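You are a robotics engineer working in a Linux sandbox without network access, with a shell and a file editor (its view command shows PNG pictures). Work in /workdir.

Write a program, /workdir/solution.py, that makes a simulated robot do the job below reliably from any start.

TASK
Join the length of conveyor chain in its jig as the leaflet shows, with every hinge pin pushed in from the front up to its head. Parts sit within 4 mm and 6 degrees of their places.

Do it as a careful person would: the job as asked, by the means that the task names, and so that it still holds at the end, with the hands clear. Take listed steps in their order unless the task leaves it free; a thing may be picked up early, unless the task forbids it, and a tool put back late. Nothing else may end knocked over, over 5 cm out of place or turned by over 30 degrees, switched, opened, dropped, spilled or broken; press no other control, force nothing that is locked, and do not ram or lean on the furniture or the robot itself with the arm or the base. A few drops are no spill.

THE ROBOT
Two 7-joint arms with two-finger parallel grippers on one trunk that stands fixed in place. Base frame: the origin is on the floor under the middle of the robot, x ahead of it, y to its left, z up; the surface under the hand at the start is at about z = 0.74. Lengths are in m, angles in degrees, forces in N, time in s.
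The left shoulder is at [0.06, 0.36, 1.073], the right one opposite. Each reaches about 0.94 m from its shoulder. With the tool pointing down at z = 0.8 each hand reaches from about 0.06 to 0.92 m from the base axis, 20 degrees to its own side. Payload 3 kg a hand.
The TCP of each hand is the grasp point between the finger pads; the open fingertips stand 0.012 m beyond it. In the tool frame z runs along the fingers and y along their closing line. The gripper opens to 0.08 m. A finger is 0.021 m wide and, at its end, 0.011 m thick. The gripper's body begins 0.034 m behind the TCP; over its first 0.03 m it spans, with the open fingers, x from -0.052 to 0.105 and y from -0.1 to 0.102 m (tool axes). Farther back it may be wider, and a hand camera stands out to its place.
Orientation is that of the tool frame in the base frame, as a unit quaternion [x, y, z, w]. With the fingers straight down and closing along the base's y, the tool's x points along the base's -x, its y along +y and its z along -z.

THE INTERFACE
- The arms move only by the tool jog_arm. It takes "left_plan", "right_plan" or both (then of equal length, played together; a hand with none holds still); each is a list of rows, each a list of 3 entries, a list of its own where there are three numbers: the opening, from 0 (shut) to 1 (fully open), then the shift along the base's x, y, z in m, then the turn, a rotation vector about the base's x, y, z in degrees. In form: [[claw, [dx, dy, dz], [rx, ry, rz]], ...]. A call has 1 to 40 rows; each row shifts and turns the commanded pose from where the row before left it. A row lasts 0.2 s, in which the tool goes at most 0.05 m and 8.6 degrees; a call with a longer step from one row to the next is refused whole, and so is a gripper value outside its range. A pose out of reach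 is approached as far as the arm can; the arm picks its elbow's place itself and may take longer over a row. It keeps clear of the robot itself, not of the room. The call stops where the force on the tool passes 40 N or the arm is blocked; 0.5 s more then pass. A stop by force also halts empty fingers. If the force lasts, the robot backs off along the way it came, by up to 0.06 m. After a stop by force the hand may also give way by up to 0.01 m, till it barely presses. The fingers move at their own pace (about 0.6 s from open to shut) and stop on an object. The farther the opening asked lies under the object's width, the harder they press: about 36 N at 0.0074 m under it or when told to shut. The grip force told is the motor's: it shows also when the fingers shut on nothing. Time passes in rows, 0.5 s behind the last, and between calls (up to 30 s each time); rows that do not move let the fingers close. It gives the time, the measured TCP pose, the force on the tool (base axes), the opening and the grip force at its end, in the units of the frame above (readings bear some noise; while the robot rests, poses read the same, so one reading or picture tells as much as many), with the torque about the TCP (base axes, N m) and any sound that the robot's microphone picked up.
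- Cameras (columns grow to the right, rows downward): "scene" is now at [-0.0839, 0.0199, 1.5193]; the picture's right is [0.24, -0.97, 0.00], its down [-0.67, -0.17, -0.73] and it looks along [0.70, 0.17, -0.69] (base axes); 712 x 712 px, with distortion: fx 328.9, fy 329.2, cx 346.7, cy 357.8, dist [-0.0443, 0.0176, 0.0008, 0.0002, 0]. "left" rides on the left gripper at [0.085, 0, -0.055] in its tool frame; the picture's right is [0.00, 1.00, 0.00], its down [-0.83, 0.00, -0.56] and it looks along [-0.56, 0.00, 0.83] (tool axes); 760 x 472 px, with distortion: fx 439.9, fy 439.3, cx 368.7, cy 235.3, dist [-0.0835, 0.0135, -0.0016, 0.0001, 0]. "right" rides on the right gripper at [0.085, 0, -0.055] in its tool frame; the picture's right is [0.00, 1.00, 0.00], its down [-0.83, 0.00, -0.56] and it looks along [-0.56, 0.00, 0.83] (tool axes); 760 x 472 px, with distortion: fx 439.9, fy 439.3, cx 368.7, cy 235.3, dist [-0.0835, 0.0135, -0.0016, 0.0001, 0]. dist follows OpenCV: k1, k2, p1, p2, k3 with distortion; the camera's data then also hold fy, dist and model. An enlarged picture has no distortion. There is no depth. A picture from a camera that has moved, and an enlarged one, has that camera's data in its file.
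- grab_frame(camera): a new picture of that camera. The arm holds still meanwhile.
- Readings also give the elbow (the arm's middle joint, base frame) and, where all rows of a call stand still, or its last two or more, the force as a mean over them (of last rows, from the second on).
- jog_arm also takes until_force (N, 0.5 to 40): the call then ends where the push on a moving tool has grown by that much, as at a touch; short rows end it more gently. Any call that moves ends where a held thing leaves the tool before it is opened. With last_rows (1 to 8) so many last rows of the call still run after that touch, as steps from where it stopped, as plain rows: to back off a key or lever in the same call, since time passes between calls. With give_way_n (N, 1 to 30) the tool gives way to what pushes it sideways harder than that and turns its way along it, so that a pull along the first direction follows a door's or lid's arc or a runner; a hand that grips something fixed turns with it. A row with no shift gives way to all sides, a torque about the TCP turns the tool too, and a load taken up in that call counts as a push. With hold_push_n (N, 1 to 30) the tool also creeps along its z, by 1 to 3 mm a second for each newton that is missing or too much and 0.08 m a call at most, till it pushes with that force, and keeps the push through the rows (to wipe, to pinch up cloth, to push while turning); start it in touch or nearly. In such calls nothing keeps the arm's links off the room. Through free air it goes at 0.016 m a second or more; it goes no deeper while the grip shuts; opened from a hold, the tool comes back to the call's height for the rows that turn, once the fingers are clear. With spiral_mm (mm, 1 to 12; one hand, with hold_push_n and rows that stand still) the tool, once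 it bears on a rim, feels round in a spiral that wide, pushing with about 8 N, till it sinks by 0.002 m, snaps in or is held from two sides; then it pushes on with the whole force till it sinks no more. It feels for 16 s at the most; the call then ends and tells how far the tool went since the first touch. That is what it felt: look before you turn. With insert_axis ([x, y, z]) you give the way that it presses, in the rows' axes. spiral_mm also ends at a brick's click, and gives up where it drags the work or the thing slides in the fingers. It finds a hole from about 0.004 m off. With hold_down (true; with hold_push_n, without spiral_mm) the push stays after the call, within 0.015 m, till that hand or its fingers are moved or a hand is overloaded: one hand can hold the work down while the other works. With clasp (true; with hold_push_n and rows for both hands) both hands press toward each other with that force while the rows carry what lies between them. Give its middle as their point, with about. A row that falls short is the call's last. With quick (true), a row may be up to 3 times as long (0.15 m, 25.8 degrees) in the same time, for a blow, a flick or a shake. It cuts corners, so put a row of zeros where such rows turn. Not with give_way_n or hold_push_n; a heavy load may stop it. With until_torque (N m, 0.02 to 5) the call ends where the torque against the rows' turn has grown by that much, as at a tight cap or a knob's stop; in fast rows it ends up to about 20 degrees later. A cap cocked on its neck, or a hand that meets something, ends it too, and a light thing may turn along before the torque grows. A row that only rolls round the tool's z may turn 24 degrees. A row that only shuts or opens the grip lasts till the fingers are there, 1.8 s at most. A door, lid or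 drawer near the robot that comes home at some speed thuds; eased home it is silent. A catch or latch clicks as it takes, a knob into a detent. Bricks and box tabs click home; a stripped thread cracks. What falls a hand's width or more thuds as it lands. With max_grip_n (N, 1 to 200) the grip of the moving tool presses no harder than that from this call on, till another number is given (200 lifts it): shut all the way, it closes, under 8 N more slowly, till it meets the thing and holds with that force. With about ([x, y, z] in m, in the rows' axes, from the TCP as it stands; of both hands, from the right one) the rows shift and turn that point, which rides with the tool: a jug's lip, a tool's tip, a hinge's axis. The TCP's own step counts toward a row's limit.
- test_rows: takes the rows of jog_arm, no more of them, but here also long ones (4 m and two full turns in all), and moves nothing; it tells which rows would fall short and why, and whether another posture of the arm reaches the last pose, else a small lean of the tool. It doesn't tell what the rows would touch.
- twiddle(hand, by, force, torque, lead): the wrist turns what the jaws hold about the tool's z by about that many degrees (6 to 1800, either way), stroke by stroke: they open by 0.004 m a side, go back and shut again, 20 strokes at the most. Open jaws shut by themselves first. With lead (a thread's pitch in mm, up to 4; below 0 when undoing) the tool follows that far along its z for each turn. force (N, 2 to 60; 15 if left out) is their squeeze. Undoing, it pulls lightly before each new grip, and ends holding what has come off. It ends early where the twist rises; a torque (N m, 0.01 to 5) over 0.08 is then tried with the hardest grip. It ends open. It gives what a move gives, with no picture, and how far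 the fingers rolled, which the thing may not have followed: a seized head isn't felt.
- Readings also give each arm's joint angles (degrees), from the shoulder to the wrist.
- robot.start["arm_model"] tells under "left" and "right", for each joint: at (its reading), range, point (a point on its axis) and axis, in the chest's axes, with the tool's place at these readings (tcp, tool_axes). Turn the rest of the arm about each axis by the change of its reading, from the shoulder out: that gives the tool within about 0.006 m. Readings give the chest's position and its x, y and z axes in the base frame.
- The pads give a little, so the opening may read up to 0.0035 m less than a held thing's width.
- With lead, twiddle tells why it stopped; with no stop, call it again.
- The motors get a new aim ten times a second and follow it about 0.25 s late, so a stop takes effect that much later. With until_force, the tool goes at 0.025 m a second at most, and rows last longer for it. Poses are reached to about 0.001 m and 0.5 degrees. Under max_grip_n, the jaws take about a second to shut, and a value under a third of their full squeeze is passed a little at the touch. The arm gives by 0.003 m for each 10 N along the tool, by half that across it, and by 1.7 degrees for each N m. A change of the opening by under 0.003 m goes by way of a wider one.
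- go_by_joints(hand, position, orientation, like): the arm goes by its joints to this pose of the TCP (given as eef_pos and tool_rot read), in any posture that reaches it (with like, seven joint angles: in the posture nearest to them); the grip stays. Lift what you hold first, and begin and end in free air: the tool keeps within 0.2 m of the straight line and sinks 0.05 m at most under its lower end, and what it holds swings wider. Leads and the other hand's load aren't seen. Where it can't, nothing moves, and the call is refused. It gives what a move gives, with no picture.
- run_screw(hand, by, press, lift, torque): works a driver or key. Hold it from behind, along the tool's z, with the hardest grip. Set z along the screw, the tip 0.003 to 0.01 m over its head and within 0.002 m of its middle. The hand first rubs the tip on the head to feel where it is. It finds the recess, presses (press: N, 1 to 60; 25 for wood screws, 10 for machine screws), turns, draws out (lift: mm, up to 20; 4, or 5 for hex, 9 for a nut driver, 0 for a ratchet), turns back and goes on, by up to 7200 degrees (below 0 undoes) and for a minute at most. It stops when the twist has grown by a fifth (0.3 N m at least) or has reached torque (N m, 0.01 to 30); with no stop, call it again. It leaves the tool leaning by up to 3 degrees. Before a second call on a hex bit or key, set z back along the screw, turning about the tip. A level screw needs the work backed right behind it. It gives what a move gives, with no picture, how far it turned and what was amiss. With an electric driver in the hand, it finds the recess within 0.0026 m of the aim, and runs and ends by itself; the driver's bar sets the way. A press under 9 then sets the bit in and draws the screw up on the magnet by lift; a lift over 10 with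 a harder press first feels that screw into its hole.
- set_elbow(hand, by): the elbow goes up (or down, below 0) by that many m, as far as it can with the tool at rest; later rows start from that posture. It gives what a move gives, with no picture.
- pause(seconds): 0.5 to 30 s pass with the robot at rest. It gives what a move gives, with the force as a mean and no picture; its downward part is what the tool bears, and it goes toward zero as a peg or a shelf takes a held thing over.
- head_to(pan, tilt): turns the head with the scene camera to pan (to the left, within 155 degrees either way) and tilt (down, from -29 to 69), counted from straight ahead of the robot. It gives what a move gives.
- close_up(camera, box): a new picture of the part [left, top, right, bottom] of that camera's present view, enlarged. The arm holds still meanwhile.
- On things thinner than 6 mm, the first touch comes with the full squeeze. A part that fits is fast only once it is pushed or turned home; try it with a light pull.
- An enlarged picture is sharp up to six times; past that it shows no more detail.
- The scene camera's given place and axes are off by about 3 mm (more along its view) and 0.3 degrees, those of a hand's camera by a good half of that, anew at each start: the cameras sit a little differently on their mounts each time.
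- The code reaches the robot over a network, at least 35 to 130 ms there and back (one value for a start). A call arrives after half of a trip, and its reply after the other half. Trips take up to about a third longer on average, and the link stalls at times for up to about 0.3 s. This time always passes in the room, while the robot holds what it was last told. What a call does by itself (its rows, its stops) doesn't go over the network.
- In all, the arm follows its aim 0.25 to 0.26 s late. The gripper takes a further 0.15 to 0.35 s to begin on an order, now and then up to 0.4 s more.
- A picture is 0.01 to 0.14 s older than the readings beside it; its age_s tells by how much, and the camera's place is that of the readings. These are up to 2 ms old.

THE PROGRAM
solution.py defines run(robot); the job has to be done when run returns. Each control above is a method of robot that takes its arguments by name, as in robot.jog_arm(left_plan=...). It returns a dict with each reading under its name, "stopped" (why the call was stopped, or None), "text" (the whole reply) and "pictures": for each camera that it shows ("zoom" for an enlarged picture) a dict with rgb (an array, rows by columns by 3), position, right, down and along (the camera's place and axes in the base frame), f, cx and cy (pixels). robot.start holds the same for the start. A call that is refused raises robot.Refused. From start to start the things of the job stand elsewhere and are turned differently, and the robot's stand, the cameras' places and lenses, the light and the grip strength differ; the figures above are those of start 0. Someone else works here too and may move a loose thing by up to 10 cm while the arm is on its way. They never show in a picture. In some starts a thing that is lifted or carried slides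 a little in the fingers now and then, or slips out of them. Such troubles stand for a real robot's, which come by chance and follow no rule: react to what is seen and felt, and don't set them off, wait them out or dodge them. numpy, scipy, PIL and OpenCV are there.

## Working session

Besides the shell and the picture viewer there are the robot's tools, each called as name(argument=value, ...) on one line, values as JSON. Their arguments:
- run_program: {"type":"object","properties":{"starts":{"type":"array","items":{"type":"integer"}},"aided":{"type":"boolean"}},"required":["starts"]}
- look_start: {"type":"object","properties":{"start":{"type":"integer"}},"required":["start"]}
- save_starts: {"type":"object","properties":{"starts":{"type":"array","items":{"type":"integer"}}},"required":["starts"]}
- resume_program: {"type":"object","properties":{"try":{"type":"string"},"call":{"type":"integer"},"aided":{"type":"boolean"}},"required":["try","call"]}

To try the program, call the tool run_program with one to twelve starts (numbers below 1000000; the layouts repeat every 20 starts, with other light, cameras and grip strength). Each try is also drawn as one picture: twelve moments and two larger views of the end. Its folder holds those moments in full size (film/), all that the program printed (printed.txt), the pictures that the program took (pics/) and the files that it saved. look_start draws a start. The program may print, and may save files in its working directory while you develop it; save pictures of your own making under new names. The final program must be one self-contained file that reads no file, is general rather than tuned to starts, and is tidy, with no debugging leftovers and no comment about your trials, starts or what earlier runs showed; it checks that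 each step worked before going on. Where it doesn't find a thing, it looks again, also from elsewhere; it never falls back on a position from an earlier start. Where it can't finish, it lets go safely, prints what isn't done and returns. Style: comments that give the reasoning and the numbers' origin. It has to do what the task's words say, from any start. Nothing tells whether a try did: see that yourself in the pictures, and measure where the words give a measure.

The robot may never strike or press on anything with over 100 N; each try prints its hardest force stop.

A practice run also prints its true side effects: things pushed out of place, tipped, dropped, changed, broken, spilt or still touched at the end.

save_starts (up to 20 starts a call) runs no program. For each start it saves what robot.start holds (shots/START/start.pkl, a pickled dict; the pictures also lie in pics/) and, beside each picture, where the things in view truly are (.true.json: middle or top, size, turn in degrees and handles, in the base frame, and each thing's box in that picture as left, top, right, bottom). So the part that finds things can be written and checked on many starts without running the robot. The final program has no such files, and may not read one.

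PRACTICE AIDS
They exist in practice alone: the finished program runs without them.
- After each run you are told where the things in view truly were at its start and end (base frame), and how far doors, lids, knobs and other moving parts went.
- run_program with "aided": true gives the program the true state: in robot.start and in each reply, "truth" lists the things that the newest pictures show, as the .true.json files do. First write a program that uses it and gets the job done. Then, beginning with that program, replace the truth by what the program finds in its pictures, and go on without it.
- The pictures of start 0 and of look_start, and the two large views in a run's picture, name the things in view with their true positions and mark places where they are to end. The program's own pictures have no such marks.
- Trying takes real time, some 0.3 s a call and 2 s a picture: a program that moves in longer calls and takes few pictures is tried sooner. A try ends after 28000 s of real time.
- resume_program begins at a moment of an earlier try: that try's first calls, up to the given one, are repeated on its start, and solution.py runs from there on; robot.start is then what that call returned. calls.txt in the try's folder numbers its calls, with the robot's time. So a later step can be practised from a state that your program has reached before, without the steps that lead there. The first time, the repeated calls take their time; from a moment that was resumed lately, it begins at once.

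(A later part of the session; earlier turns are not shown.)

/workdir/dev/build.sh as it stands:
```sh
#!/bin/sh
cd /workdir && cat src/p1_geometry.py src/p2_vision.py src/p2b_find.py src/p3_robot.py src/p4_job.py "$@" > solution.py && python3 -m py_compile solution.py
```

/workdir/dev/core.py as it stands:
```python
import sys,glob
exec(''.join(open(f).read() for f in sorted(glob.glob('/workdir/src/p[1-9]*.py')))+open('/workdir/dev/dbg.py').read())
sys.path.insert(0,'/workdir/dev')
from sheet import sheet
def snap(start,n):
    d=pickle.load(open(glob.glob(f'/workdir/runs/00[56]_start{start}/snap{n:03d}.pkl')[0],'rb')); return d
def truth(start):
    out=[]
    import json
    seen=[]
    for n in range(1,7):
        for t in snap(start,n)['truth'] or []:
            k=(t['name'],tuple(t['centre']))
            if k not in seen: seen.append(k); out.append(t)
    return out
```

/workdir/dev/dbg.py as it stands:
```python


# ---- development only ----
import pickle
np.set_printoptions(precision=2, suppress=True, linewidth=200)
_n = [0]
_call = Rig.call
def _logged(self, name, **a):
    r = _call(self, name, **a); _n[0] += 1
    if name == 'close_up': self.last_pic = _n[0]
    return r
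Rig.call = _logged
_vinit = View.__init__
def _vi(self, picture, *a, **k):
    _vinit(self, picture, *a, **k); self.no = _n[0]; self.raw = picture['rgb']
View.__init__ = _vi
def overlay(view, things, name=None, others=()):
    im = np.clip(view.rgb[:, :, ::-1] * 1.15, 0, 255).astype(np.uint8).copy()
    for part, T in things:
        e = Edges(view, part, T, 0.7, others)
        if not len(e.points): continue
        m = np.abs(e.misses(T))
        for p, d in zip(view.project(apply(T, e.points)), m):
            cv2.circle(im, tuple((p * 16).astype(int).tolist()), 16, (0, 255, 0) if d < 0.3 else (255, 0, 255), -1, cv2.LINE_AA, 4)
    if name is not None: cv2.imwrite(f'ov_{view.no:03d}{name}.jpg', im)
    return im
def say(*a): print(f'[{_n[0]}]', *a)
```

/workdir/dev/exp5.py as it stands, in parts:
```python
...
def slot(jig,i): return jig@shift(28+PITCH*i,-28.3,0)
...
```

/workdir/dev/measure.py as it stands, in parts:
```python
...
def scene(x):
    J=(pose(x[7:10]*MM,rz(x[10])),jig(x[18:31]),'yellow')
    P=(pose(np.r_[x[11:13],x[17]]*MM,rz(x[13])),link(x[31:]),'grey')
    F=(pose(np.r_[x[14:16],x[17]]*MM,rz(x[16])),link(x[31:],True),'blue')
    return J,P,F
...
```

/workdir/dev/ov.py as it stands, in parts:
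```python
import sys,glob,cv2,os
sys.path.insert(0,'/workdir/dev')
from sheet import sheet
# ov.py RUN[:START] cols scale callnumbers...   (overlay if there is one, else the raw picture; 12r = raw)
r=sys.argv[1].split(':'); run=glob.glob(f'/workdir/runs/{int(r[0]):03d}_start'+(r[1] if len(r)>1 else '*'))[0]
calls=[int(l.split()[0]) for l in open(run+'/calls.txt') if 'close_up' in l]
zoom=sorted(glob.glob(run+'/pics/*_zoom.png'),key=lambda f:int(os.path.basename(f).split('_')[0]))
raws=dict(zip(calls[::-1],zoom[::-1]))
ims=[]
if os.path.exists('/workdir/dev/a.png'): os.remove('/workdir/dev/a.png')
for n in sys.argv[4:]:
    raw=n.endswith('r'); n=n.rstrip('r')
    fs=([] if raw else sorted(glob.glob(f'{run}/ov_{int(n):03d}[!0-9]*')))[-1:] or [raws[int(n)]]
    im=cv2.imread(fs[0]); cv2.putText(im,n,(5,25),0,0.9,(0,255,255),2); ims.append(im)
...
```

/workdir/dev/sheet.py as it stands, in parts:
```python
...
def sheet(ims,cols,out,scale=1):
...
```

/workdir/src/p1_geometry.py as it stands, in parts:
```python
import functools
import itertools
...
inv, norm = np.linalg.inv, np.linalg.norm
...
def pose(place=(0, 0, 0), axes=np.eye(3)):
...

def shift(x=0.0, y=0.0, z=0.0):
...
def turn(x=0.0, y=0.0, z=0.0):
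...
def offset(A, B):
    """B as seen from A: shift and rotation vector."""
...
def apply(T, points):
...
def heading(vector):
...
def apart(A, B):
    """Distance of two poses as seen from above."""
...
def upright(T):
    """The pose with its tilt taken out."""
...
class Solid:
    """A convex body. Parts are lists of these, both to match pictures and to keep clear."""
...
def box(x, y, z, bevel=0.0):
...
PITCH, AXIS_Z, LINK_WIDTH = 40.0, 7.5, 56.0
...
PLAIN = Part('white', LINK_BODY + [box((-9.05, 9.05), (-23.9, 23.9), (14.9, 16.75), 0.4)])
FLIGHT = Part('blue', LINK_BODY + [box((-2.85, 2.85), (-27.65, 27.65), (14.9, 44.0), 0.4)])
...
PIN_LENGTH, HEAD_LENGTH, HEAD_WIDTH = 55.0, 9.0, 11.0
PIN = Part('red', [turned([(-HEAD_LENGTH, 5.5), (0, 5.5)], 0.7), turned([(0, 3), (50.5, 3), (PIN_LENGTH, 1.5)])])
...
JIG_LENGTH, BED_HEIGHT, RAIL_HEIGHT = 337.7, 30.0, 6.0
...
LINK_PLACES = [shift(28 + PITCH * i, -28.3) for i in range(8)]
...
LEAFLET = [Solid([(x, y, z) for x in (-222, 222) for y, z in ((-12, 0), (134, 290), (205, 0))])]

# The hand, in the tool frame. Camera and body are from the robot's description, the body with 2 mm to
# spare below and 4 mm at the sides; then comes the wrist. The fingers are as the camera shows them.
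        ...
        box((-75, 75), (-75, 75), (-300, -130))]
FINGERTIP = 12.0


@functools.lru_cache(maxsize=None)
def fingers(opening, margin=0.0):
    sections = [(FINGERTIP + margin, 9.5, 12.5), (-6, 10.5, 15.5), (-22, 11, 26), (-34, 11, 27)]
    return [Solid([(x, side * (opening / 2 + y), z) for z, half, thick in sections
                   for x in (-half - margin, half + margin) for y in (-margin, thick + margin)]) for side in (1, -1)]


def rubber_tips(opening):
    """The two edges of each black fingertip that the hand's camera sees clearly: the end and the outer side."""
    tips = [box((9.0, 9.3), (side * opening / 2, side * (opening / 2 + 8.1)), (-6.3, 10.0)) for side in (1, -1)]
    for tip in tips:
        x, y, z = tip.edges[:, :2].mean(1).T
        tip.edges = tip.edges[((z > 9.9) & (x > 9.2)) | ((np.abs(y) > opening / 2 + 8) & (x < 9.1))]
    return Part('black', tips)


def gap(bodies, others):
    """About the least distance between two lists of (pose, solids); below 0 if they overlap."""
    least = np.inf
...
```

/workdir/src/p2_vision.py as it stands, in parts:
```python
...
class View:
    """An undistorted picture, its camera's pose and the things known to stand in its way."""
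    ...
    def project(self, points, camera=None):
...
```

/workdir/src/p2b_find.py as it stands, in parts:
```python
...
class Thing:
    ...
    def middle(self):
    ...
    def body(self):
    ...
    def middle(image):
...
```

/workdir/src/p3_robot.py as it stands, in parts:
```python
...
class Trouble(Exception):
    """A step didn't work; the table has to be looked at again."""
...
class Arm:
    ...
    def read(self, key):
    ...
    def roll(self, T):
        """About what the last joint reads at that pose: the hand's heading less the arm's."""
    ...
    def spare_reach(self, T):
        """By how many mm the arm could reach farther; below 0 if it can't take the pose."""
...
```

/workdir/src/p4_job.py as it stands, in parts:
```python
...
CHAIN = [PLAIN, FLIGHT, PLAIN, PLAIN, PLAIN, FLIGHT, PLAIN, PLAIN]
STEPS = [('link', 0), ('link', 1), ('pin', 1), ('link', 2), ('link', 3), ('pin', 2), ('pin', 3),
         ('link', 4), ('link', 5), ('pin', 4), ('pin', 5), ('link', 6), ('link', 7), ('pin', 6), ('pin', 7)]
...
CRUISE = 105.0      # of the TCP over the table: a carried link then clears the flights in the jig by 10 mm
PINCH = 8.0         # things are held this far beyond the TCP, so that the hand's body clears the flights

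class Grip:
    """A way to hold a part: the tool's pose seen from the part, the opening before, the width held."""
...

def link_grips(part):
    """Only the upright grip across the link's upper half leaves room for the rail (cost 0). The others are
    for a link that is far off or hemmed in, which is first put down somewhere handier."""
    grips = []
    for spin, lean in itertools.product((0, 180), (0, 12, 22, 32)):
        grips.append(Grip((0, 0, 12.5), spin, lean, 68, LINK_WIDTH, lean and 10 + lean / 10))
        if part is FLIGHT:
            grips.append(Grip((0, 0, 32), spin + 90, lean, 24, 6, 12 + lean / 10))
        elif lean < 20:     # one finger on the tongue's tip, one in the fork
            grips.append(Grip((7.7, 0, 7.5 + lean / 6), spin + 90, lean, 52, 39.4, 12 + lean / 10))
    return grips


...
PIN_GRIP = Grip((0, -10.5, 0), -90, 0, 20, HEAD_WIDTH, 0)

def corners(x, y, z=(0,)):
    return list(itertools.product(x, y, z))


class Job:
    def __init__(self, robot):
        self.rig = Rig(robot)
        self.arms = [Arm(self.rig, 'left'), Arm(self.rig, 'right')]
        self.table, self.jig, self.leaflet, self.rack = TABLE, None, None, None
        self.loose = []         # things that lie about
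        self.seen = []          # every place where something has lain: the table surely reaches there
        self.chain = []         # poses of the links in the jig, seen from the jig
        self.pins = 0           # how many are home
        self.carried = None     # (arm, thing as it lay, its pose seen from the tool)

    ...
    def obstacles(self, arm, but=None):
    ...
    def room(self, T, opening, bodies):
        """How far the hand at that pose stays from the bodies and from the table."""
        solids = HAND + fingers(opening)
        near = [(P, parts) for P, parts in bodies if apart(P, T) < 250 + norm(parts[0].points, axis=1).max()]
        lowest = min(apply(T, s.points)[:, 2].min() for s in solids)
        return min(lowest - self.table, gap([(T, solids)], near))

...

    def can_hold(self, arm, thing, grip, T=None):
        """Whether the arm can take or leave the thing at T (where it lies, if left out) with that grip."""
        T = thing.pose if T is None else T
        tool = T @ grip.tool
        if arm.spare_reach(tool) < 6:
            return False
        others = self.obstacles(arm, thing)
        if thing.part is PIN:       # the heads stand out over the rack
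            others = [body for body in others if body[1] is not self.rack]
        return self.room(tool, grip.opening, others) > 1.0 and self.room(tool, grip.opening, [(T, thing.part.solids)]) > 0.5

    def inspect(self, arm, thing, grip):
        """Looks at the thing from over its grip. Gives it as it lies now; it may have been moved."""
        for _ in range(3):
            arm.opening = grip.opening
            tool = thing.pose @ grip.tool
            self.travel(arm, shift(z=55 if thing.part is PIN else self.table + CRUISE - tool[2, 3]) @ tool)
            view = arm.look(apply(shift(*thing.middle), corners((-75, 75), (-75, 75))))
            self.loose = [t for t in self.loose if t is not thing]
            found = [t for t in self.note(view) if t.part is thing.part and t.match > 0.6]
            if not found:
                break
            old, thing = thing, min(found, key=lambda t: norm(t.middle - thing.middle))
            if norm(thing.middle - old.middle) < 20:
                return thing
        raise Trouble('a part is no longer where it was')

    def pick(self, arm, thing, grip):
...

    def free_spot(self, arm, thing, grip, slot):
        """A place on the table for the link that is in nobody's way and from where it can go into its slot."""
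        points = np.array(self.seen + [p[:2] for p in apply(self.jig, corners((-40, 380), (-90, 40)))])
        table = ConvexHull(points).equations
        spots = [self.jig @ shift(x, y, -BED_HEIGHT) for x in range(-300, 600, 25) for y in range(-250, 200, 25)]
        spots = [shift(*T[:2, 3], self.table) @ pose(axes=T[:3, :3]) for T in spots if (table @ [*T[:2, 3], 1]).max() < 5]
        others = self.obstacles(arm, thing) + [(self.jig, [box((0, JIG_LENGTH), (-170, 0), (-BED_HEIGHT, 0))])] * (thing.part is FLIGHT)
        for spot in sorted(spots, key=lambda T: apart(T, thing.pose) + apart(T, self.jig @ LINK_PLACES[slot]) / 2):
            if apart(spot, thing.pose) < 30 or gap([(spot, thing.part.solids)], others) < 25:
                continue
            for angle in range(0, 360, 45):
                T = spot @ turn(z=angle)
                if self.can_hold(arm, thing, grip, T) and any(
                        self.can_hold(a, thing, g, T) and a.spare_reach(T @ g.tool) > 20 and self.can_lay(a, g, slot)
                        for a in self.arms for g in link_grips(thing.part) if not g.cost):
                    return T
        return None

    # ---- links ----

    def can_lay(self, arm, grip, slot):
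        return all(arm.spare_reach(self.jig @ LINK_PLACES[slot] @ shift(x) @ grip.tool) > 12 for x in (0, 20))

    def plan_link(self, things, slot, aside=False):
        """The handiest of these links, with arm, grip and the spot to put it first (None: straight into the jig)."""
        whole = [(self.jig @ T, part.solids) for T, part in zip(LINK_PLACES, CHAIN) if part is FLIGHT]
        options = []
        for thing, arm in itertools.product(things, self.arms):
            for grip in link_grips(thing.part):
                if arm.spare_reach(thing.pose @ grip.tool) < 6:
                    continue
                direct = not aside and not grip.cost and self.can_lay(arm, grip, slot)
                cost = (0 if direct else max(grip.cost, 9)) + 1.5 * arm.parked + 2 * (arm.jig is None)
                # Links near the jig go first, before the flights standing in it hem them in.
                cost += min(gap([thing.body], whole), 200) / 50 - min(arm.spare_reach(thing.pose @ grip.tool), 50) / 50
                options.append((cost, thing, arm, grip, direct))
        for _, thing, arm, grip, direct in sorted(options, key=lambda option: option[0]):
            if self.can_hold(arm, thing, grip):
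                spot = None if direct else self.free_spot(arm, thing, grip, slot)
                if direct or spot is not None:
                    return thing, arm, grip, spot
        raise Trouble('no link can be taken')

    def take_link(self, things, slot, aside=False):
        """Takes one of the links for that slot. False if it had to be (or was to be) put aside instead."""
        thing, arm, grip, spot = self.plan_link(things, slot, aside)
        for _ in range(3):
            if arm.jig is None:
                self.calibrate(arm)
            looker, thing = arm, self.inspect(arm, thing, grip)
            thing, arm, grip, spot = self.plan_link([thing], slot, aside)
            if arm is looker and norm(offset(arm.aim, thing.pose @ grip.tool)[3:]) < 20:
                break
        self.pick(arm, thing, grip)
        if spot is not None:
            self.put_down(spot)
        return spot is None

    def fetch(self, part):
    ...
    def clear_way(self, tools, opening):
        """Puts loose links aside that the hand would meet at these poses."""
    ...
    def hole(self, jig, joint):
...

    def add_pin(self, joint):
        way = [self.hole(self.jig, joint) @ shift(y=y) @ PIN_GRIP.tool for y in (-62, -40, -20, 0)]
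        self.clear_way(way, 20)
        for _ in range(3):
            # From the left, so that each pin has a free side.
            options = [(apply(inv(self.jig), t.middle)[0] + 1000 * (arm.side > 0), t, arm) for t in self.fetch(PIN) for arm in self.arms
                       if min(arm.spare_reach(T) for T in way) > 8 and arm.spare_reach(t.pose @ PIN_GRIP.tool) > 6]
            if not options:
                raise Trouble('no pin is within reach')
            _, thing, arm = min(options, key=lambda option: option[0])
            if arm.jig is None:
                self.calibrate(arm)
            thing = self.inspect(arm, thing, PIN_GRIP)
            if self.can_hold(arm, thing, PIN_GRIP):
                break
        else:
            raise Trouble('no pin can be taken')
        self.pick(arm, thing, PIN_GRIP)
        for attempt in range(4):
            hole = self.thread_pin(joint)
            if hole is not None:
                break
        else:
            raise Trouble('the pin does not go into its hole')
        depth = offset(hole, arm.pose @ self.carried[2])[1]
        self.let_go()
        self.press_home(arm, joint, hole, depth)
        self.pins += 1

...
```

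View /workdir/dev/a.png

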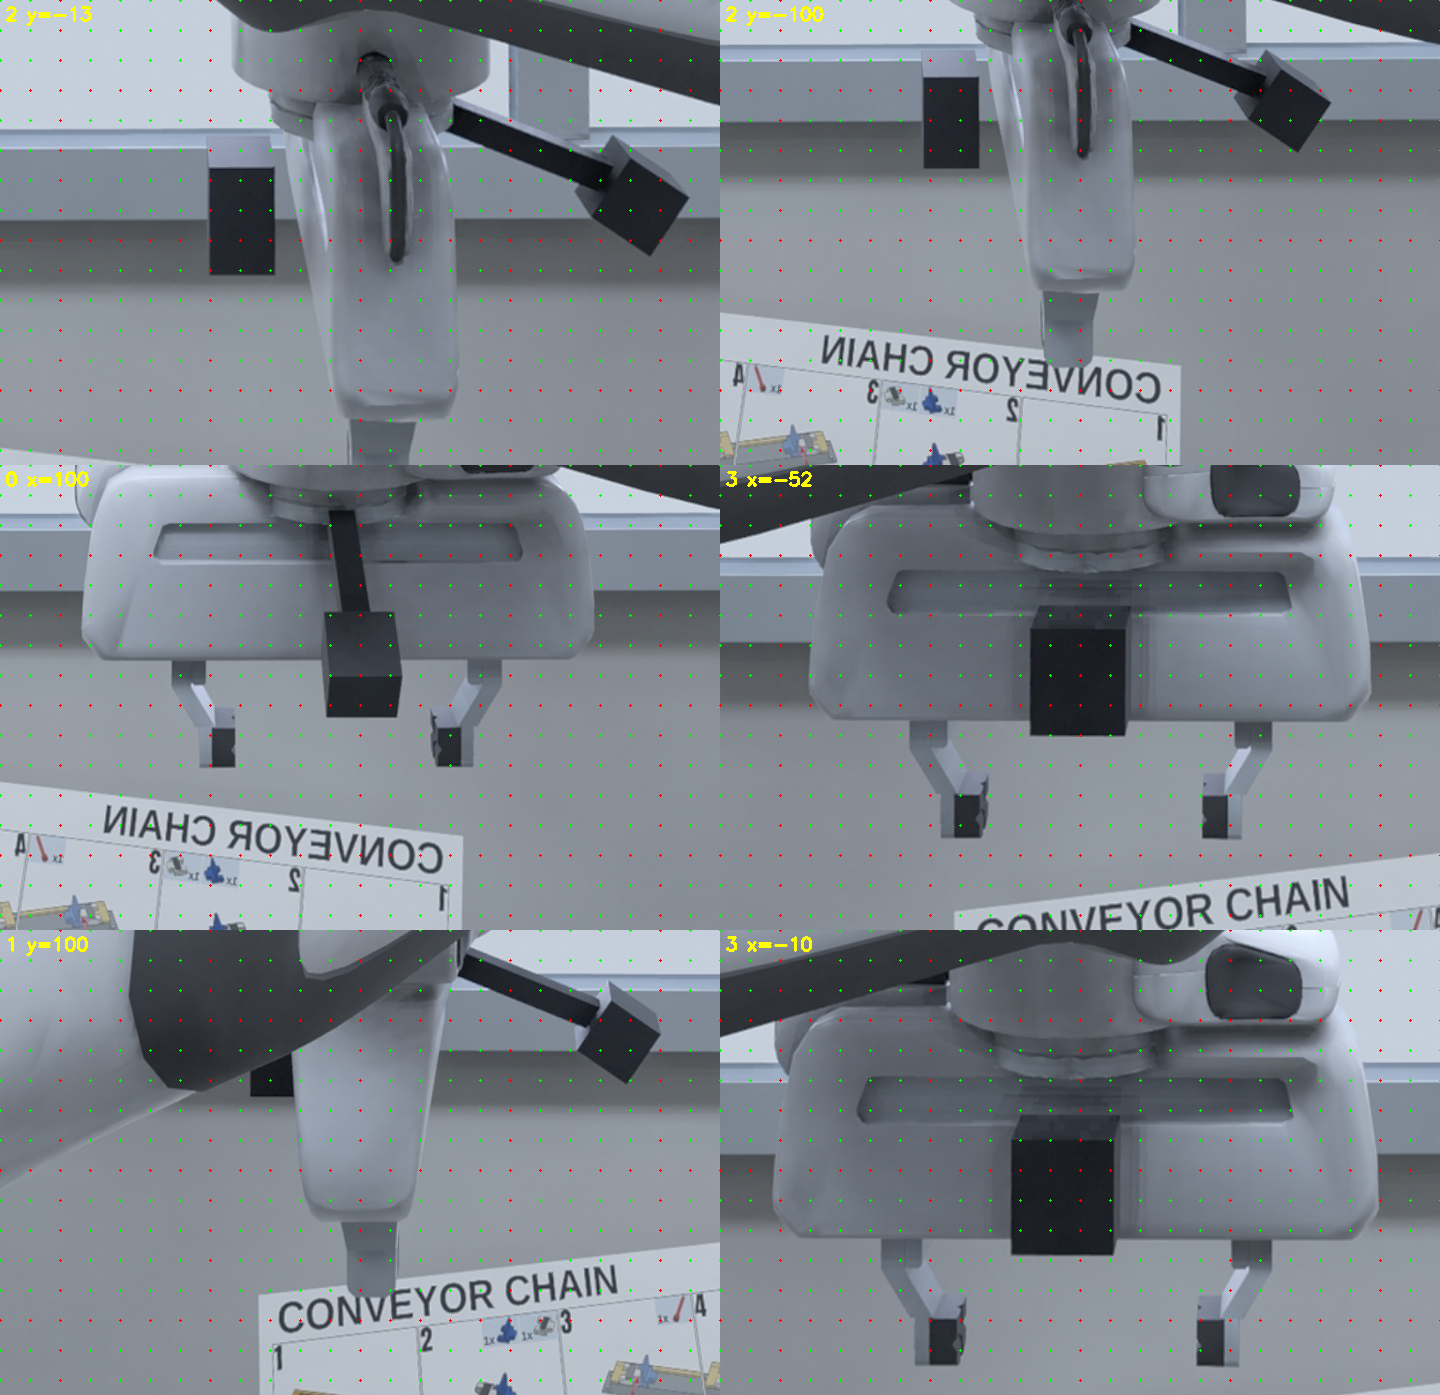

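```bash
cd /workdir && python3 - <<'EOF'
import re
p='src/p1_geometry.py'; s=open(p).read()
a=s.index('# The hand, in the tool frame.'); b=s.index('FINGERTIP = 12.0')
s=s[:a]+'''# The hand, in the tool frame, as the scene camera shows it and with about 2 mm to spare:
# its body, the box on its back, the camera on its stalk, and the wrist.
CAMERA = pose((85, 0, -55), np.array([[0, 1, 0], [-0.828, 0, -0.561], [-0.561, 0, 0.828]]).T)
HAND = [Solid([(i * x, j * y, z) for x, y, z in ((21, 102, -33), (24, 105, -45), (34, 107, -105))
               for i in (1, -1) for j in (1, -1)]),
        box((-55, -20), (-19, 19), (-80, -38)),
        Solid([(x, y, z) for x, z in ((95, -42), (111, -64), (90, -82), (30, -102), (30, -82), (76, -55))
               for y in (-15, 15)]),
        box((-80, 80), (-80, 80), (-300, -105))]
'''+s[b:]
s=s.replace("sections = [(FINGERTIP + margin, 9.5, 12.5), (-6, 10.5, 15.5), (-22, 11, 26), (-34, 11, 27)]\n    return [Solid([(x, side * (opening / 2 + y), z) for z, half, thick in sections\n                   for x in (-half - margin, half + margin) for y in (-margin, thick + margin)]) for side in (1, -1)]",
"""sections = [(FINGERTIP + margin, 9.5, 12), (-4, 10.5, 13.5), (-22, 11, 26), (-34, 11, 27)]
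    return [Solid([(x, side * (opening / 2 + y), z) for z, half, thick in part
                   for x in (-half - margin, half + margin) for y in (-margin, thick + margin)])
            for side in (1, -1) for part in (sections[:2], sections[1:])]""")
open(p,'w').write(s)
EOF
python3 - <<'EOF'
exec(open('/workdir/dev/core.py').read())
lay=pickle.load(open('/workdir/dev/layouts.pkl','rb'))
import json
for s in (22,25,38):
    jig,lf,tr=lay[s]; jig=upright(jig)
    print(s,[(t['name'][0],apply(inv(jig),np.array(t['centre'])*1000).round().tolist(),t['yaw']) for t in tr if 'link' in t['name']])
    d=json.load(open(glob.glob(f'/workdir/shots/{s-20}/**/*scene.true.json',recursive=True)[0]))
    d=d if isinstance(d,list) else d.get('things')
    print('  ',[(t['name'][0],apply(inv(jig),np.array(t.get('centre',t.get('middle')))*1000).round().tolist(),t.get('yaw')) for t in d if 'link' in t['name']])
EOF
rm -f dev/a.png; python3 dev/ov.py 6:38 2 1.0 3r 4r
```

```text
22 [('p', [-132.0, -54.0, -26.0], -71.0), ('f', [-28.0, -92.0, -12.0], -123.0), ('p', [-241.0, -101.0, -26.0], 76.0), ('p', [34.0, -186.0, -26.0], -65.0), ('p', [-126.0, 131.0, -26.0], 39.0), ('f', [72.0, 106.0, -12.0], -169.0), ('p', [217.0, 156.0, -26.0], -130.0), ('p', [138.0, -149.0, -26.0], 143.0)]
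   [('p', [-132.0, -54.0, -26.0], -71.0), ('f', [-28.0, -92.0, -12.0], -123.0), ('p', [-241.0, -101.0, -26.0], 76.0), ('p', [34.0, -186.0, -26.0], -65.0), ('p', [-126.0, 131.0, -26.0], 39.0), ('f', [72.0, 106.0, -12.0], -169.0), ('p', [217.0, 156.0, -26.0], -130.0), ('p', [138.0, -149.0, -26.0], 143.0)]
25 [('p', [-26.0, -130.0, -27.0], -145.0), ('f', [151.0, 90.0, -13.0], -85.0), ('p', [-153.0, -133.0, -27.0], 162.0), ('p', [-124.0, 217.0, -27.0], 72.0), ('p', [-136.0, 5.0, -27.0], 11.0), ('f', [-259.0, 88.0, -13.0], 27.0), ('p', [160.0, -165.0, -27.0], 76.0), ('p', [54.0, 48.0, -27.0], -84.0)]
   [('p', [-26.0, -130.0, -27.0], -145.0), ('f', [151.0, 90.0, -13.0], -85.0), ('p', [-154.0, -134.0, -27.0], 162.0), ('p', [-125.0, 216.0, -27.0], 72.0), ('p', [-136.0, 5.0, -27.0], 11.0), ('f', [-260.0, 88.0, -13.0], 27.0), ('p', [160.0, -165.0, -27.0], 76.0), ('p', [54.0, 48.0, -27.0], -84.0)]
38 [('p', [-35.0, -113.0, -27.0], 42.0), ('f', [-9.0, 212.0, -13.0], 174.0), ('p', [-238.0, 8.0, -27.0], -66.0), ('p', [-112.0, 29.0, -27.0], -76.0), ('p', [197.0, -138.0, -27.0], 174.0), ('f', [-178.0, 112.0, -13.0], 4.0), ('p', [245.0, 100.0, -27.0], 154.0), ('p', [68.0, -75.0, -27.0], 19.0)]
   [('p', [-35.0, -113.0, -27.0], 42.0), ('f', [-9.0, 212.0, -13.0], 174.0), ('p', [-238.0, 8.0, -27.0], -66.0), ('p', [-112.0, 29.0, -27.0], -76.0), ('p', [197.0, -138.0, -27.0], 174.0), ('f', [-178.0, 112.0, -13.0], 4.0), ('p', [245.0, 100.0, -27.0], 154.0), ('p', [68.0, -75.0, -27.0], 19.0)]Traceback (most recent call last):
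  File "/workdir/dev/ov.py", line 13, in <module>
    fs=([] if raw else sorted(glob.glob(f'{run}/ov_{int(n):03d}[!0-9]*')))[-1:] or [raws[int(n)]]
                                                                                    ~~~~^^^^^^^^
KeyError: 3
```

```bash
cd /workdir && rm -f dev/a.png; python3 - <<'EOF'
exec(open('/workdir/dev/core.py').read())
lay=pickle.load(open('/workdir/dev/layouts.pkl','rb'))
ims=[]
for s in (22,25,38):
    jig,lf,tr=lay[s]
    pic=snap(s,4)['pic']; v=View(pic); c=v.project(apply(jig,(30,-30,0))).astype(int)
    im=pic['rgb'][max(0,c[1]-130):c[1]+130,max(0,c[0]-150):c[0]+150,::-1]
    ims.append(cv2.resize(im,None,fx=2,fy=2,interpolation=cv2.INTER_CUBIC))
sheet(ims,3,'/workdir/dev/a.png',1.0)
EOF
```

```text
(no output)
```

View /workdir/dev/a.png

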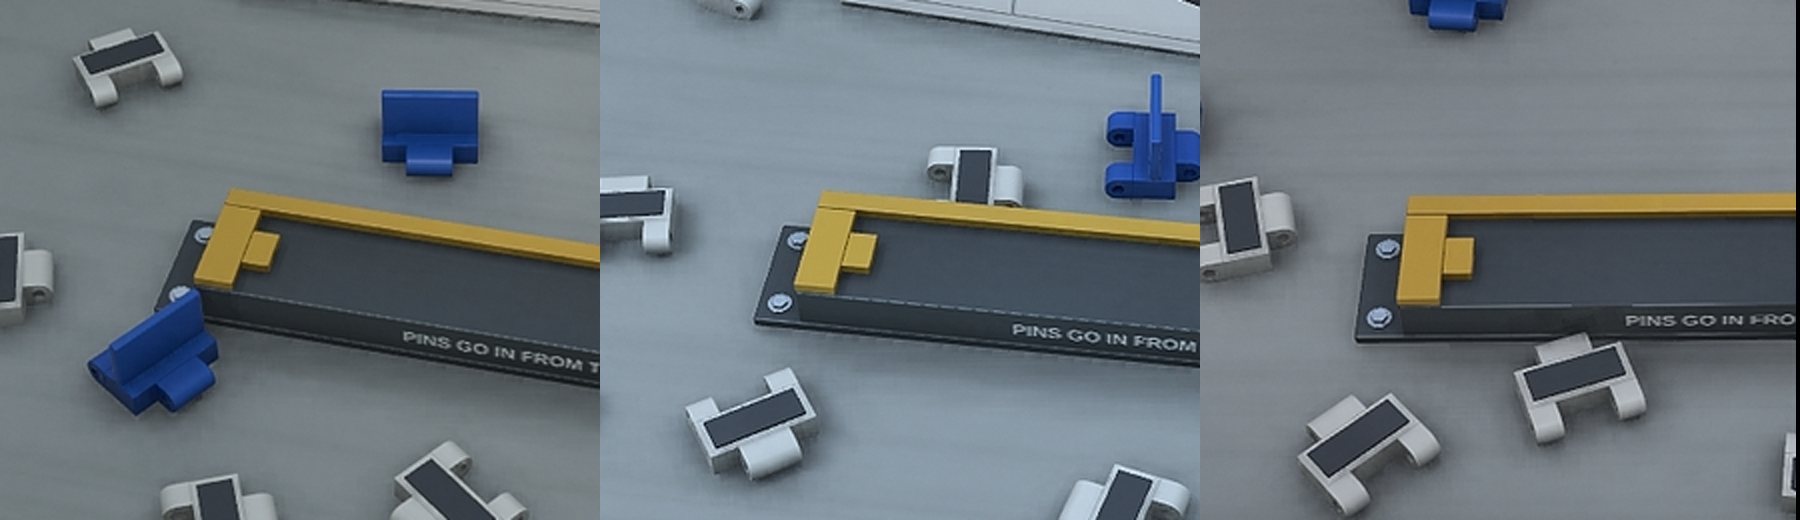

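```bash
cd /workdir && python3 - <<'EOF'
p='src/p4_job.py'; s=open(p).read()
def rep(a,b,new):
    global s
    i=s.index(a); j=s.index(b,i) if b else len(s)
    s=s[:i]+new+s[j:]
rep('def link_grips(part):','def corners(','''@functools.lru_cache(maxsize=None)
def grips(part):
    """The grips of cost 0 leave room for the jig's rail. The others are for a link that is far off or
    hemmed in, which is first put down somewhere handier. Leaning the hand adds 3.5 mm of reach a degree."""
    if part is PIN:     # the head is pinched at the pads' front edge, the shaft points to the camera's side
        return [Grip((0, -10.5, lean / 10), -90, lean, 17, HEAD_WIDTH, lean / 10) for lean in (0, 12, 22)]
    found = []
    for spin, lean in itertools.product((0, 180), (0, 12, 22, 32, 42)):
        for x, opening in ((0, 68), (-11, 64)):
            found.append(Grip((x, 0, 12.5), spin, lean, opening, LINK_WIDTH, (lean or x) and 10 + lean / 10 - x / 5))
        if part is FLIGHT:
            found.append(Grip((0, 0, 32), spin + 90, lean, 24, 6, 12 + lean / 10))
        elif lean < 20:     # one finger on the tongue's tip, one in the fork
            found.append(Grip((7.7, 0, 7 + lean / 6), spin + 90, lean, 50, 39.4, 12 + lean / 10))
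    return found


''')
rep('    def can_hold(','    def inspect(','''    def risk(self, arm, thing, grip, T=None, more=()):
        """0 if the arm can well take or leave the thing at T (where it lies, if left out) with that grip;
        it grows as the hand comes closer than 3 mm to something, and is infinite where there is no way."""
        tool = (thing.pose if T is None else T) @ grip.tool
        if arm.spare_reach(tool) < 6:
            return np.inf
        others = [body for body in self.obstacles(arm, thing) if thing.part is not PIN or body[1] is not self.rack]
        room = self.room(tool, grip.opening, [*others, *more])
        return np.inf if room < -6 else 2 * max(0, 3 - room) ** 2 + 20 * self.failures[arm, grip]

''')
rep('    def free_spot(','    # ---- links','''    def handy(self, thing, slot, T=None, more=()):
        """Whether an arm can take the link (at T) straight to that slot."""
        return any(self.can_lay(arm, grip, slot) and arm.spare_reach((thing.pose if T is None else T) @ grip.tool) > 15
                   and self.risk(arm, thing, grip, T, more) == 0
                   for arm in self.arms for grip in grips(thing.part) if not grip.cost)

    def free_spot(self, arm, thing, grip, slot):
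        """A near place on the table for the link that is in nobody's way and from where it can go into its slot."""
        points = np.array(self.seen + [p[:2] for p in apply(self.jig, corners((-40, 380), (-90, 40)))])
        table = ConvexHull(points).equations
        spots = [self.jig @ shift(x, y, -BED_HEIGHT) for x in range(-300, 600, 25) for y in range(-250, 200, 25)]
        spots = [T for T in spots if (table @ [*T[:2, 3], 1]).max() < 5 and apart(T, thing.pose) > 30]
        others = self.obstacles(arm, thing) + [(self.jig, PIN_LANE)] * (thing.part is FLIGHT)
        for spot in sorted(spots, key=lambda T: apart(T, thing.pose) + apart(T, self.jig @ LINK_PLACES[slot]) / 2):
            if gap([(spot, thing.part.solids)], near(others, spot, 80)) > 25:
                turns = [spot @ turn(z=angle) for angle in range(0, 360, 30)]
                for T in sorted(turns, key=lambda T: norm(offset(T, thing.pose)[3:])):
                    if self.risk(arm, thing, grip, T) < 1 + 20 * self.failures[arm, grip] and self.handy(thing, slot, T):
                        return T
        return None

''')
rep('    def plan_link(','    def take_link(','''    def plan_link(self, things, slot, aside=False):
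        """The best of these links to take, with arm, grip and the spot to put it first (None: straight into the jig)."""
        flights = [(self.jig @ T, part.solids) for T, part in zip(LINK_PLACES, CHAIN) if part is FLIGHT]
        options = []
        for thing in things:
            # First go the links that the flights will hem in once they stand in the jig, or that lie in the pins' way.
            usable = [(arm, grip) for arm in self.arms for grip in grips(thing.part) if arm.spare_reach(thing.pose @ grip.tool) > 6]
            hemmed = not self.handy(thing, slot, more=flights) and self.handy(thing, slot)
            urgency = 4 * hemmed + 4 * (thing.part is FLIGHT and gap([thing.body], [(self.jig, PIN_LANE)]) < 0)
            if not any(self.risk(arm, thing, grip, more=flights) < 2 for arm, grip in usable):
                urgency = 20
            for arm, grip in usable:
                direct = not aside and not grip.cost and self.can_lay(arm, grip, slot)
                cost = (0 if direct else max(grip.cost, 9)) + 1.5 * arm.parked - urgency
                options.append((cost - min(arm.spare_reach(thing.pose @ grip.tool), 50) / 25, thing, arm, grip, direct))
        best, least = None, np.inf
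        for cost, thing, arm, grip, direct in sorted(options, key=lambda option: option[0]):
            if cost < least and (cost := cost + self.risk(arm, thing, grip)) < least:
                spot = None if direct else self.free_spot(arm, thing, grip, slot)
                if direct or spot is not None:
                    best, least = (thing, arm, grip, spot), cost
        if best is None:
            raise Trouble('no link can be taken')
        return best

''')
s=s.replace('''def corners(x, y, z=(0,)):
    return list(itertools.product(x, y, z))
''','''def corners(x, y, z=(0,)):
    return list(itertools.product(x, y, z))


def near(bodies, T, distance):
    return [(P, solids) for P, solids in bodies if apart(P, T) < distance + norm(solids[0].points, axis=1).max()]
''')
s=s.replace('''        near = [(P, parts) for P, parts in bodies if apart(P, T) < 250 + norm(parts[0].points, axis=1).max()]
''','').replace("gap([(T, solids)], near))","gap([(T, solids)], near(bodies, T, 170)))")
s=s.replace("PINCH = 8.0 ","PIN_LANE = [box((20, 320), (-150, -56), (0, 50))]     # where the fingers bring the pins in\nPINCH = 8.0 ")
s=s.replace("        self.carried = None     # (arm","        self.failures = collections.Counter()       # of (arm, grip) in the present step\n        self.carried = None     # (arm")
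rep('    def add_pin(','        self.pick(arm, thing, PIN_GRIP)','''    def pin_way(self, joint, grip):
        return [self.hole(self.jig, joint) @ shift(y=y) @ grip.tool for y in (-62, -40, -20, 0)]

    def plan_pin(self, things, joint):
        """The pin, arm and grip to take. The rack is emptied from the left, so that each pin has a free side."""
        options = []
        for arm, grip in itertools.product(self.arms, grips(PIN)):
            reach = min(arm.spare_reach(T) for T in self.pin_way(joint, grip))
            for thing in things if reach > 8 else ():
                cost = grip.cost + 1.5 * arm.parked + apply(inv(self.jig), thing.middle)[0] / 200
                cost -= min(reach, arm.spare_reach(thing.pose @ grip.tool), 40) / 10
                options.append((cost + self.risk(arm, thing, grip), thing, arm, grip))
        if min((option[0] for option in options), default=np.inf) == np.inf:
            raise Trouble('no pin can be taken')
        return min(options, key=lambda option: option[0])[1:]

    def add_pin(self, joint):
        self.clear_way(self.pin_way(joint, grips(PIN)[0]), 17)
        thing, arm, grip = self.plan_pin(self.fetch(PIN), joint)
''')
open(p,'w').write(s)
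p='src/p1_geometry.py'; s=open(p).read(); s=s.replace('import functools','import collections\nimport functools'); open(p,'w').write(s)
EOF
cat > dev/t_plan.py <<'EOF'
exec(open('/workdir/dev/core.py').read())
import time
lay=pickle.load(open('/workdir/dev/layouts.pkl','rb'))
class FakeRobot:
    def __init__(s,n): s.start=pickle.load(open(f'/workdir/shots/{n%20}/start.pkl','rb'))
def setup(s):
    jig,lf,tr=lay[s]; J=Job(FakeRobot(s)); J.jig=upright(jig)
    pins=np.array([t['centre'] for t in tr if 'pin' in t['name']])*1000
    # the rack stands at a fixed place from the jig: use it to take out the scene camera's bias
    c=apply(inv(J.jig),pins.mean(0)); C=J.jig@shift(c[0]-RACK[0],c[1]-RACK[1],c[2]+7)@inv(J.jig)
    J.jig=C@J.jig; J.leaflet=C@lf; J.leaflet[2,3]=740
    for t in tr:
        c=np.array(t['centre'])*1000
        if 'link' in t['name']: J.loose.append(Thing(PLAIN if 'plain' in t['name'] else FLIGHT, shift(c[0],c[1],740)@turn(z=t['yaw'])))
        elif 'pin' in t['name']: J.loose.append(Thing(PIN, shift(*c)@turn(z=t['yaw'])@shift(y=-23)))
    J.seen=[t.middle[:2] for t in J.loose]
    pins=[apply(inv(J.jig),t.middle) for t in J.loose if t.part is PIN]
    (left, _, _), (right, _, _), y = np.min(pins, 0), np.max(pins, 0), np.median(pins, 0)[1]
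    J.rack=[box((left - 20, max(right, left + 180) + 20), (y - 16, y + 36), (-BED_HEIGHT, -3))]
    for a in J.arms: a.parked=True; a.jig=J.jig
    return J
RACK=(418.5,90)
if __name__=='__main__':
  for s in [int(a)+20 for a in sys.argv[1:]] or range(20,40):
    t0=time.time(); J=setup(s)
    def use(arm):
        for a in J.arms: a.parked=a is not arm
    out=[]
    try:
      for kind,n in STEPS:
        if kind=='link':
            for _ in range(3):
                thing,arm,grip,spot=J.plan_link([t for t in J.loose if t.part is CHAIN[n]],n); use(arm); r=J.risk(arm,thing,grip); J.loose.remove(thing)
                r=f'!{r:.0f}' if r>0.5 else ''
                if spot is None: out.append(f'{arm.name[0].upper()}{arm.spare_reach(thing.pose@grip.tool):.0f}{r}'); J.chain.append(LINK_PLACES[n]); break
                out.append(f'[{arm.name[0]} c{grip.cost:.1f}{r} r{arm.spare_reach(thing.pose@grip.tool):.0f} {apply(inv(J.jig),thing.middle)[:2].round().astype(int).tolist()}>{apart(spot,thing.pose):.0f}]'); J.loose.append(Thing(thing.part,spot))
        else:
            b=[t for t in J.loose if t.part is FLIGHT and min(J.room(T,17,[t.body]) for T in J.pin_way(n,grips(PIN)[0]))<8]
            if b: out.append('BLOCK')
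            t,arm,grip=J.plan_pin([t for t in J.loose if t.part is PIN],n); use(arm); r=J.risk(arm,t,grip)
            out.append('p'+arm.name[0]+(f'{grip.cost}' if grip.cost else '')+(f'!{r:.0f}' if r>0.5 else '')); J.loose.remove(t)
    except Trouble as e: out.append(str(e)+str([(t.middle.round(),round(heading(t.pose[:,0]))) for t in J.loose if t.part is CHAIN[n]]))
    print(s-20,' '.join(out),round(time.time()-t0,1),flush=True)
EOF
export OMP_NUM_THREADS=1; (python3 dev/t_plan.py 0 1 2 3 4 5 6 7 8 9 > /tmp/a.txt 2>&1 &  python3 dev/t_plan.py 10 11 12 13 14 15 16 17 18 19 > /tmp/b.txt 2>&1; wait); cat /tmp/a.txt /tmp/b.txt
```

```text
0 L245 L350 pl L261 L284 pl1.2 pl1.2 L326 L140 pr pr [l c0.0 r93 [140, 77]>35] L85 [l c12.0 r163 [-81, 30]>35] L188 pr pr 1.4
1 L306 L200 pr R254 L89 pr!4 pr L200 L284 pr!4 pr L222 [l c12.0 r50 [125, 82]>50] L28 pr!4 pr 1.3
2 L294 L121 pl L318 L403 pl!4 pl1.2 L114 [l c12.0 r334 [-28, -95]>37] L360 pl2.2!3 pr R162 L28 pr!4 pr 1.7
3 L72 L39 pr R340 L259 pr!4 pr L141 [l c0.0 r368 [-243, -133]>44] L363 pr!4 pr L31 [l c0.0 r313 [60, -145]>44] L276 pr!4 pr 1.2
4 L346 L92 pr R206 R268 pr!4 pr R113 [l c0.0 r300 [-159, -66]>35] L302 pr!4 pr L192 L148 pr!4 pr 1.0
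5 [l c12.0 r159 [54, 49]>39] L351 L90 pl L234 L146 pl1.2!3 pr [r c0.0 r223 [160, -164]>42] L262 L143 pr!4 pr [l c0.0 r368 [-153, -132]>42] L337 no link can be taken[(array([832., 342., 748.]), 72)] 2.0
6 L330 L200 pr R63 L266 pr pr [l c0.0 r154 [-108, 123]>33] L145 L285 pr pr [r c11.2 r74 [87, 111]>40] R97 [l c12.2 r121 [-71, 214]>39] L97 pr pr 1.4
7 L252 L83 pl2.2 L251 L262 pr2.2!3 pr L34!6 [l c13.2 r8 [-80, 176]>59] L20 pr!4 pr L47 [l c0.0 r246 [144, -157]>31] R120 pr!4 pr 1.1
8 L299 L382 pl L294 L441 pl pl L466 [l c0.0 r117 [-89, 228]>55] L167 pl pl1.2 L278 L134 pr pr 1.3
9 L418 L332 pl L217 L150 pl pl L391 [l c0.0 r174 [37, 109]>36] L203 pl pl1.2 R230 [r c12.0 r83 [210, 82]>41] R107 pr pr 2.2
10 L434 L152 pl L310 L238 pl1.2 pr R94 L183 pr pr R330 L52 pr pr 1.5
11 L336 L73 pl1.2 L255 L246 pr pr R237 L321 pr pr L38 [l c0.0 r214 [-204, -29]>36] L239 pr pr 1.1
12 R365 R68 pr R125 R14 pr pr [r c12.0 r158 [19, 82]>94] R95 R227 pr pr [r c12.0 r211 [132, 80]>43] R243 no link can be taken[(array([ 914., -307.,  748.]), 132)] 2.0
13 L373 [l c0.0 r247 [-115, 43]>46] L288 pl L419 L373 pl!4 pl L211 no link can be taken[(array([846., 281., 762.]), -30)] 1.2
14 L357 L38 pl L418 L88 pl pl L380 [l c0.0 r332 [-178, -43]>34] L315 pl1.2 pr [l c0.0 r448 [-177, -167]>32] L434 [l c12.0 r107 [24, 166]>31] L118 pr pr 1.3
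15 L354 L254 pr L297 L89 pr!4 pr L45 [l c12.2 r36 [197, 151]>51] L17 pr!4 pr L37 [l c12.0 r212 [222, -143]>34] L178 pr!4 pr 1.1
16 L39 L307 pr L315 L137 pr!4 pr L274 L81 pr!4 pr [r c11.2 r39 [30, -119]>46] R103 [l c12.2 r7 [-115, 241]>77] L17 pr!4 pr 1.1
17 L398 L221 pl L415 L308 pl1.2 pr R69 L427 pr pr L204 [l c13.2 r80 [199, 51]>35] L86 pr pr 2.1
18 L361 L59 pr R339 R160 pr pr L296 L191 pr pr L259 [l c11.2 r295 [67, -85]>51] L285 pr pr 2.3
19 L247 L117 pr R62 R282 pr pr L17 L327 pr pr [l c0.0 r220 [-235, -36]>37] L214 [l c0.0 r87 [-241, 100]>30] L114 pr pr 1.3
```

```bash
cd /workdir && cat > dev/t_why.py <<'EOF'
import sys; args=sys.argv[1:]; sys.argv=sys.argv[:1]
src=open('/workdir/dev/t_plan.py').read().split("if __name__")[0]; exec(src)
for s,xy in ((25,(832,342)),(32,(914,-307)),(33,(846,281))):
    J=setup(s); t=min(J.loose,key=lambda t:norm(t.middle[:2]-xy)); print(s,offset(J.jig,t.pose),offset(J.leaflet,t.pose))
    for arm in J.arms:
        for g in grips(t.part):
            T=t.pose@g.tool; r=arm.spare_reach(T)
            if r>-25 and r!=-1 or (r==-1 and arm.name==('right' if s==32 else 'left')): print('  ',arm.name,f'c{g.cost:.1f} open{g.opening} roll {arm.roll(T):.0f} reach {r:.0f} leaflet {J.room(T,g.opening,[(J.leaflet,LEAFLET)]):.0f} {gap([(T,HAND)],[(J.leaflet,LEAFLET)]):.0f} risk {J.risk(arm,t,g):.0f}', J.free_spot(arm,t,g,7) is not None if J.risk(arm,t,g)<50 else '')
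EOF
python3 dev/t_why.py
```

```text
25 [-124.04  218.35  -30.      0.      0.    162.17] [-278.23    1.1     0.03    0.01   -0.01  168.67]
   left c0.0 open68 roll 73 reach 26 leaflet -15 -15 risk inf 
   left c12.2 open64 roll 74 reach 29 leaflet -15 -15 risk inf 
   left c12.0 open50 roll -197 reach -1 leaflet -16 -16 risk inf 
   left c11.2 open68 roll 73 reach 12 leaflet -9 -9 risk inf 
   left c13.4 open64 roll 74 reach 15 leaflet -9 -9 risk inf 
   left c13.2 open50 roll -197 reach -1 leaflet 3 9 risk inf 
   left c12.2 open68 roll 73 reach -2 leaflet 5 9 risk inf 
   left c14.4 open64 roll 74 reach 2 leaflet -2 -2 risk inf 
   left c13.2 open68 roll 73 reach -18 leaflet 4 25 risk inf 
   left c15.4 open64 roll 74 reach -14 leaflet 4 19 risk inf 
   left c0.0 open68 roll -107 reach 26 leaflet -15 -15 risk inf 
   left c12.2 open64 roll -106 reach 29 leaflet -15 -15 risk inf 
   left c12.0 open50 roll -17 reach 23 leaflet -16 -16 risk inf 
   left c11.2 open68 roll -107 reach 36 leaflet -20 -20 risk inf 
   left c13.4 open64 roll -106 reach 38 leaflet -31 -31 risk inf 
   left c13.2 open50 roll -17 reach -19 leaflet -36 -36 risk inf 
   left c12.2 open68 roll -106 reach 41 leaflet -37 -37 risk inf 
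   left c14.4 open64 roll -106 reach 43 leaflet -44 -44 risk inf 
   left c13.2 open68 roll -106 reach 43 leaflet -49 -49 risk inf 
   left c15.4 open64 roll -106 reach 45 leaflet -53 -53 risk inf 
   left c14.2 open68 roll -106 reach 42 leaflet -58 -58 risk inf 
   left c16.4 open64 roll -106 reach 44 leaflet -59 -59 risk inf 
32 [-210.53  154.37  -30.     -0.     -0.    -93.27] [-351.57    0.64   -0.      0.      0.    -95.27]
   right c12.0 open50 roll -218 reach -1 leaflet 3 40 risk inf 
   right c13.2 open50 roll -218 reach -1 leaflet 3 9 risk inf 
   right c12.2 open68 roll -128 reach -17 leaflet 5 26 risk inf 
   right c14.4 open64 roll -129 reach -23 leaflet 5 23 risk inf 
   right c13.2 open68 roll -128 reach -5 leaflet 4 28 risk inf 
   right c15.4 open64 roll -129 reach -11 leaflet 4 26 risk inf 
   right c14.2 open68 roll -128 reach 3 leaflet 3 32 risk inf 
   right c16.4 open64 roll -129 reach -3 leaflet 3 28 risk inf 
33 [-63.25 282.49 -30.     0.     0.    60.18] [-311.66   75.41    0.03    0.01    0.     58.18]
   left c0.0 open68 roll -24 reach 8 leaflet -21 -21 risk inf 
   left c12.2 open64 roll -25 reach 18 leaflet -15 -15 risk inf 
   left c12.0 open24 roll 66 reach 11 leaflet -21 -21 risk inf 
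   left c13.4 open64 roll -25 reach -22 leaflet -35 -35 risk inf 
   left c13.2 open24 roll 66 reach -8 leaflet 1 1 risk inf 
   left c0.0 open68 roll -204 reach -1 leaflet -21 -21 risk inf 
   left c12.2 open64 roll -205 reach -1 leaflet -15 -15 risk inf 
   left c12.0 open24 roll -114 reach 11 leaflet -21 -21 risk inf 
   left c11.2 open68 roll -204 reach -1 leaflet -7 -7 risk inf 
   left c13.4 open64 roll -205 reach -1 leaflet -1 -1 risk inf 
   left c13.2 open24 roll -114 reach 26 leaflet -34 -34 risk inf 
   left c12.2 open68 roll -204 reach -1 leaflet -0 -0 risk inf 
   left c14.4 open64 roll -205 reach -1 leaflet 5 6 risk inf 
   left c14.2 open24 roll -114 reach 36 leaflet -40 -40 risk inf 
   left c13.2 open68 roll -204 reach -1 leaflet 4 5 risk inf 
   left c15.4 open64 roll -205 reach -1 leaflet 4 11 risk inf 
   left c15.2 open24 roll -114 reach 42 leaflet -44 -44 risk inf 
   left c14.2 open68 roll -204 reach -1 leaflet 3 8 risk inf 
   left c16.4 open64 roll -205 reach -1 leaflet 3 15 risk inf 
   left c16.2 open24 roll -114 reach 46 leaflet -52 -52 risk inf 
```

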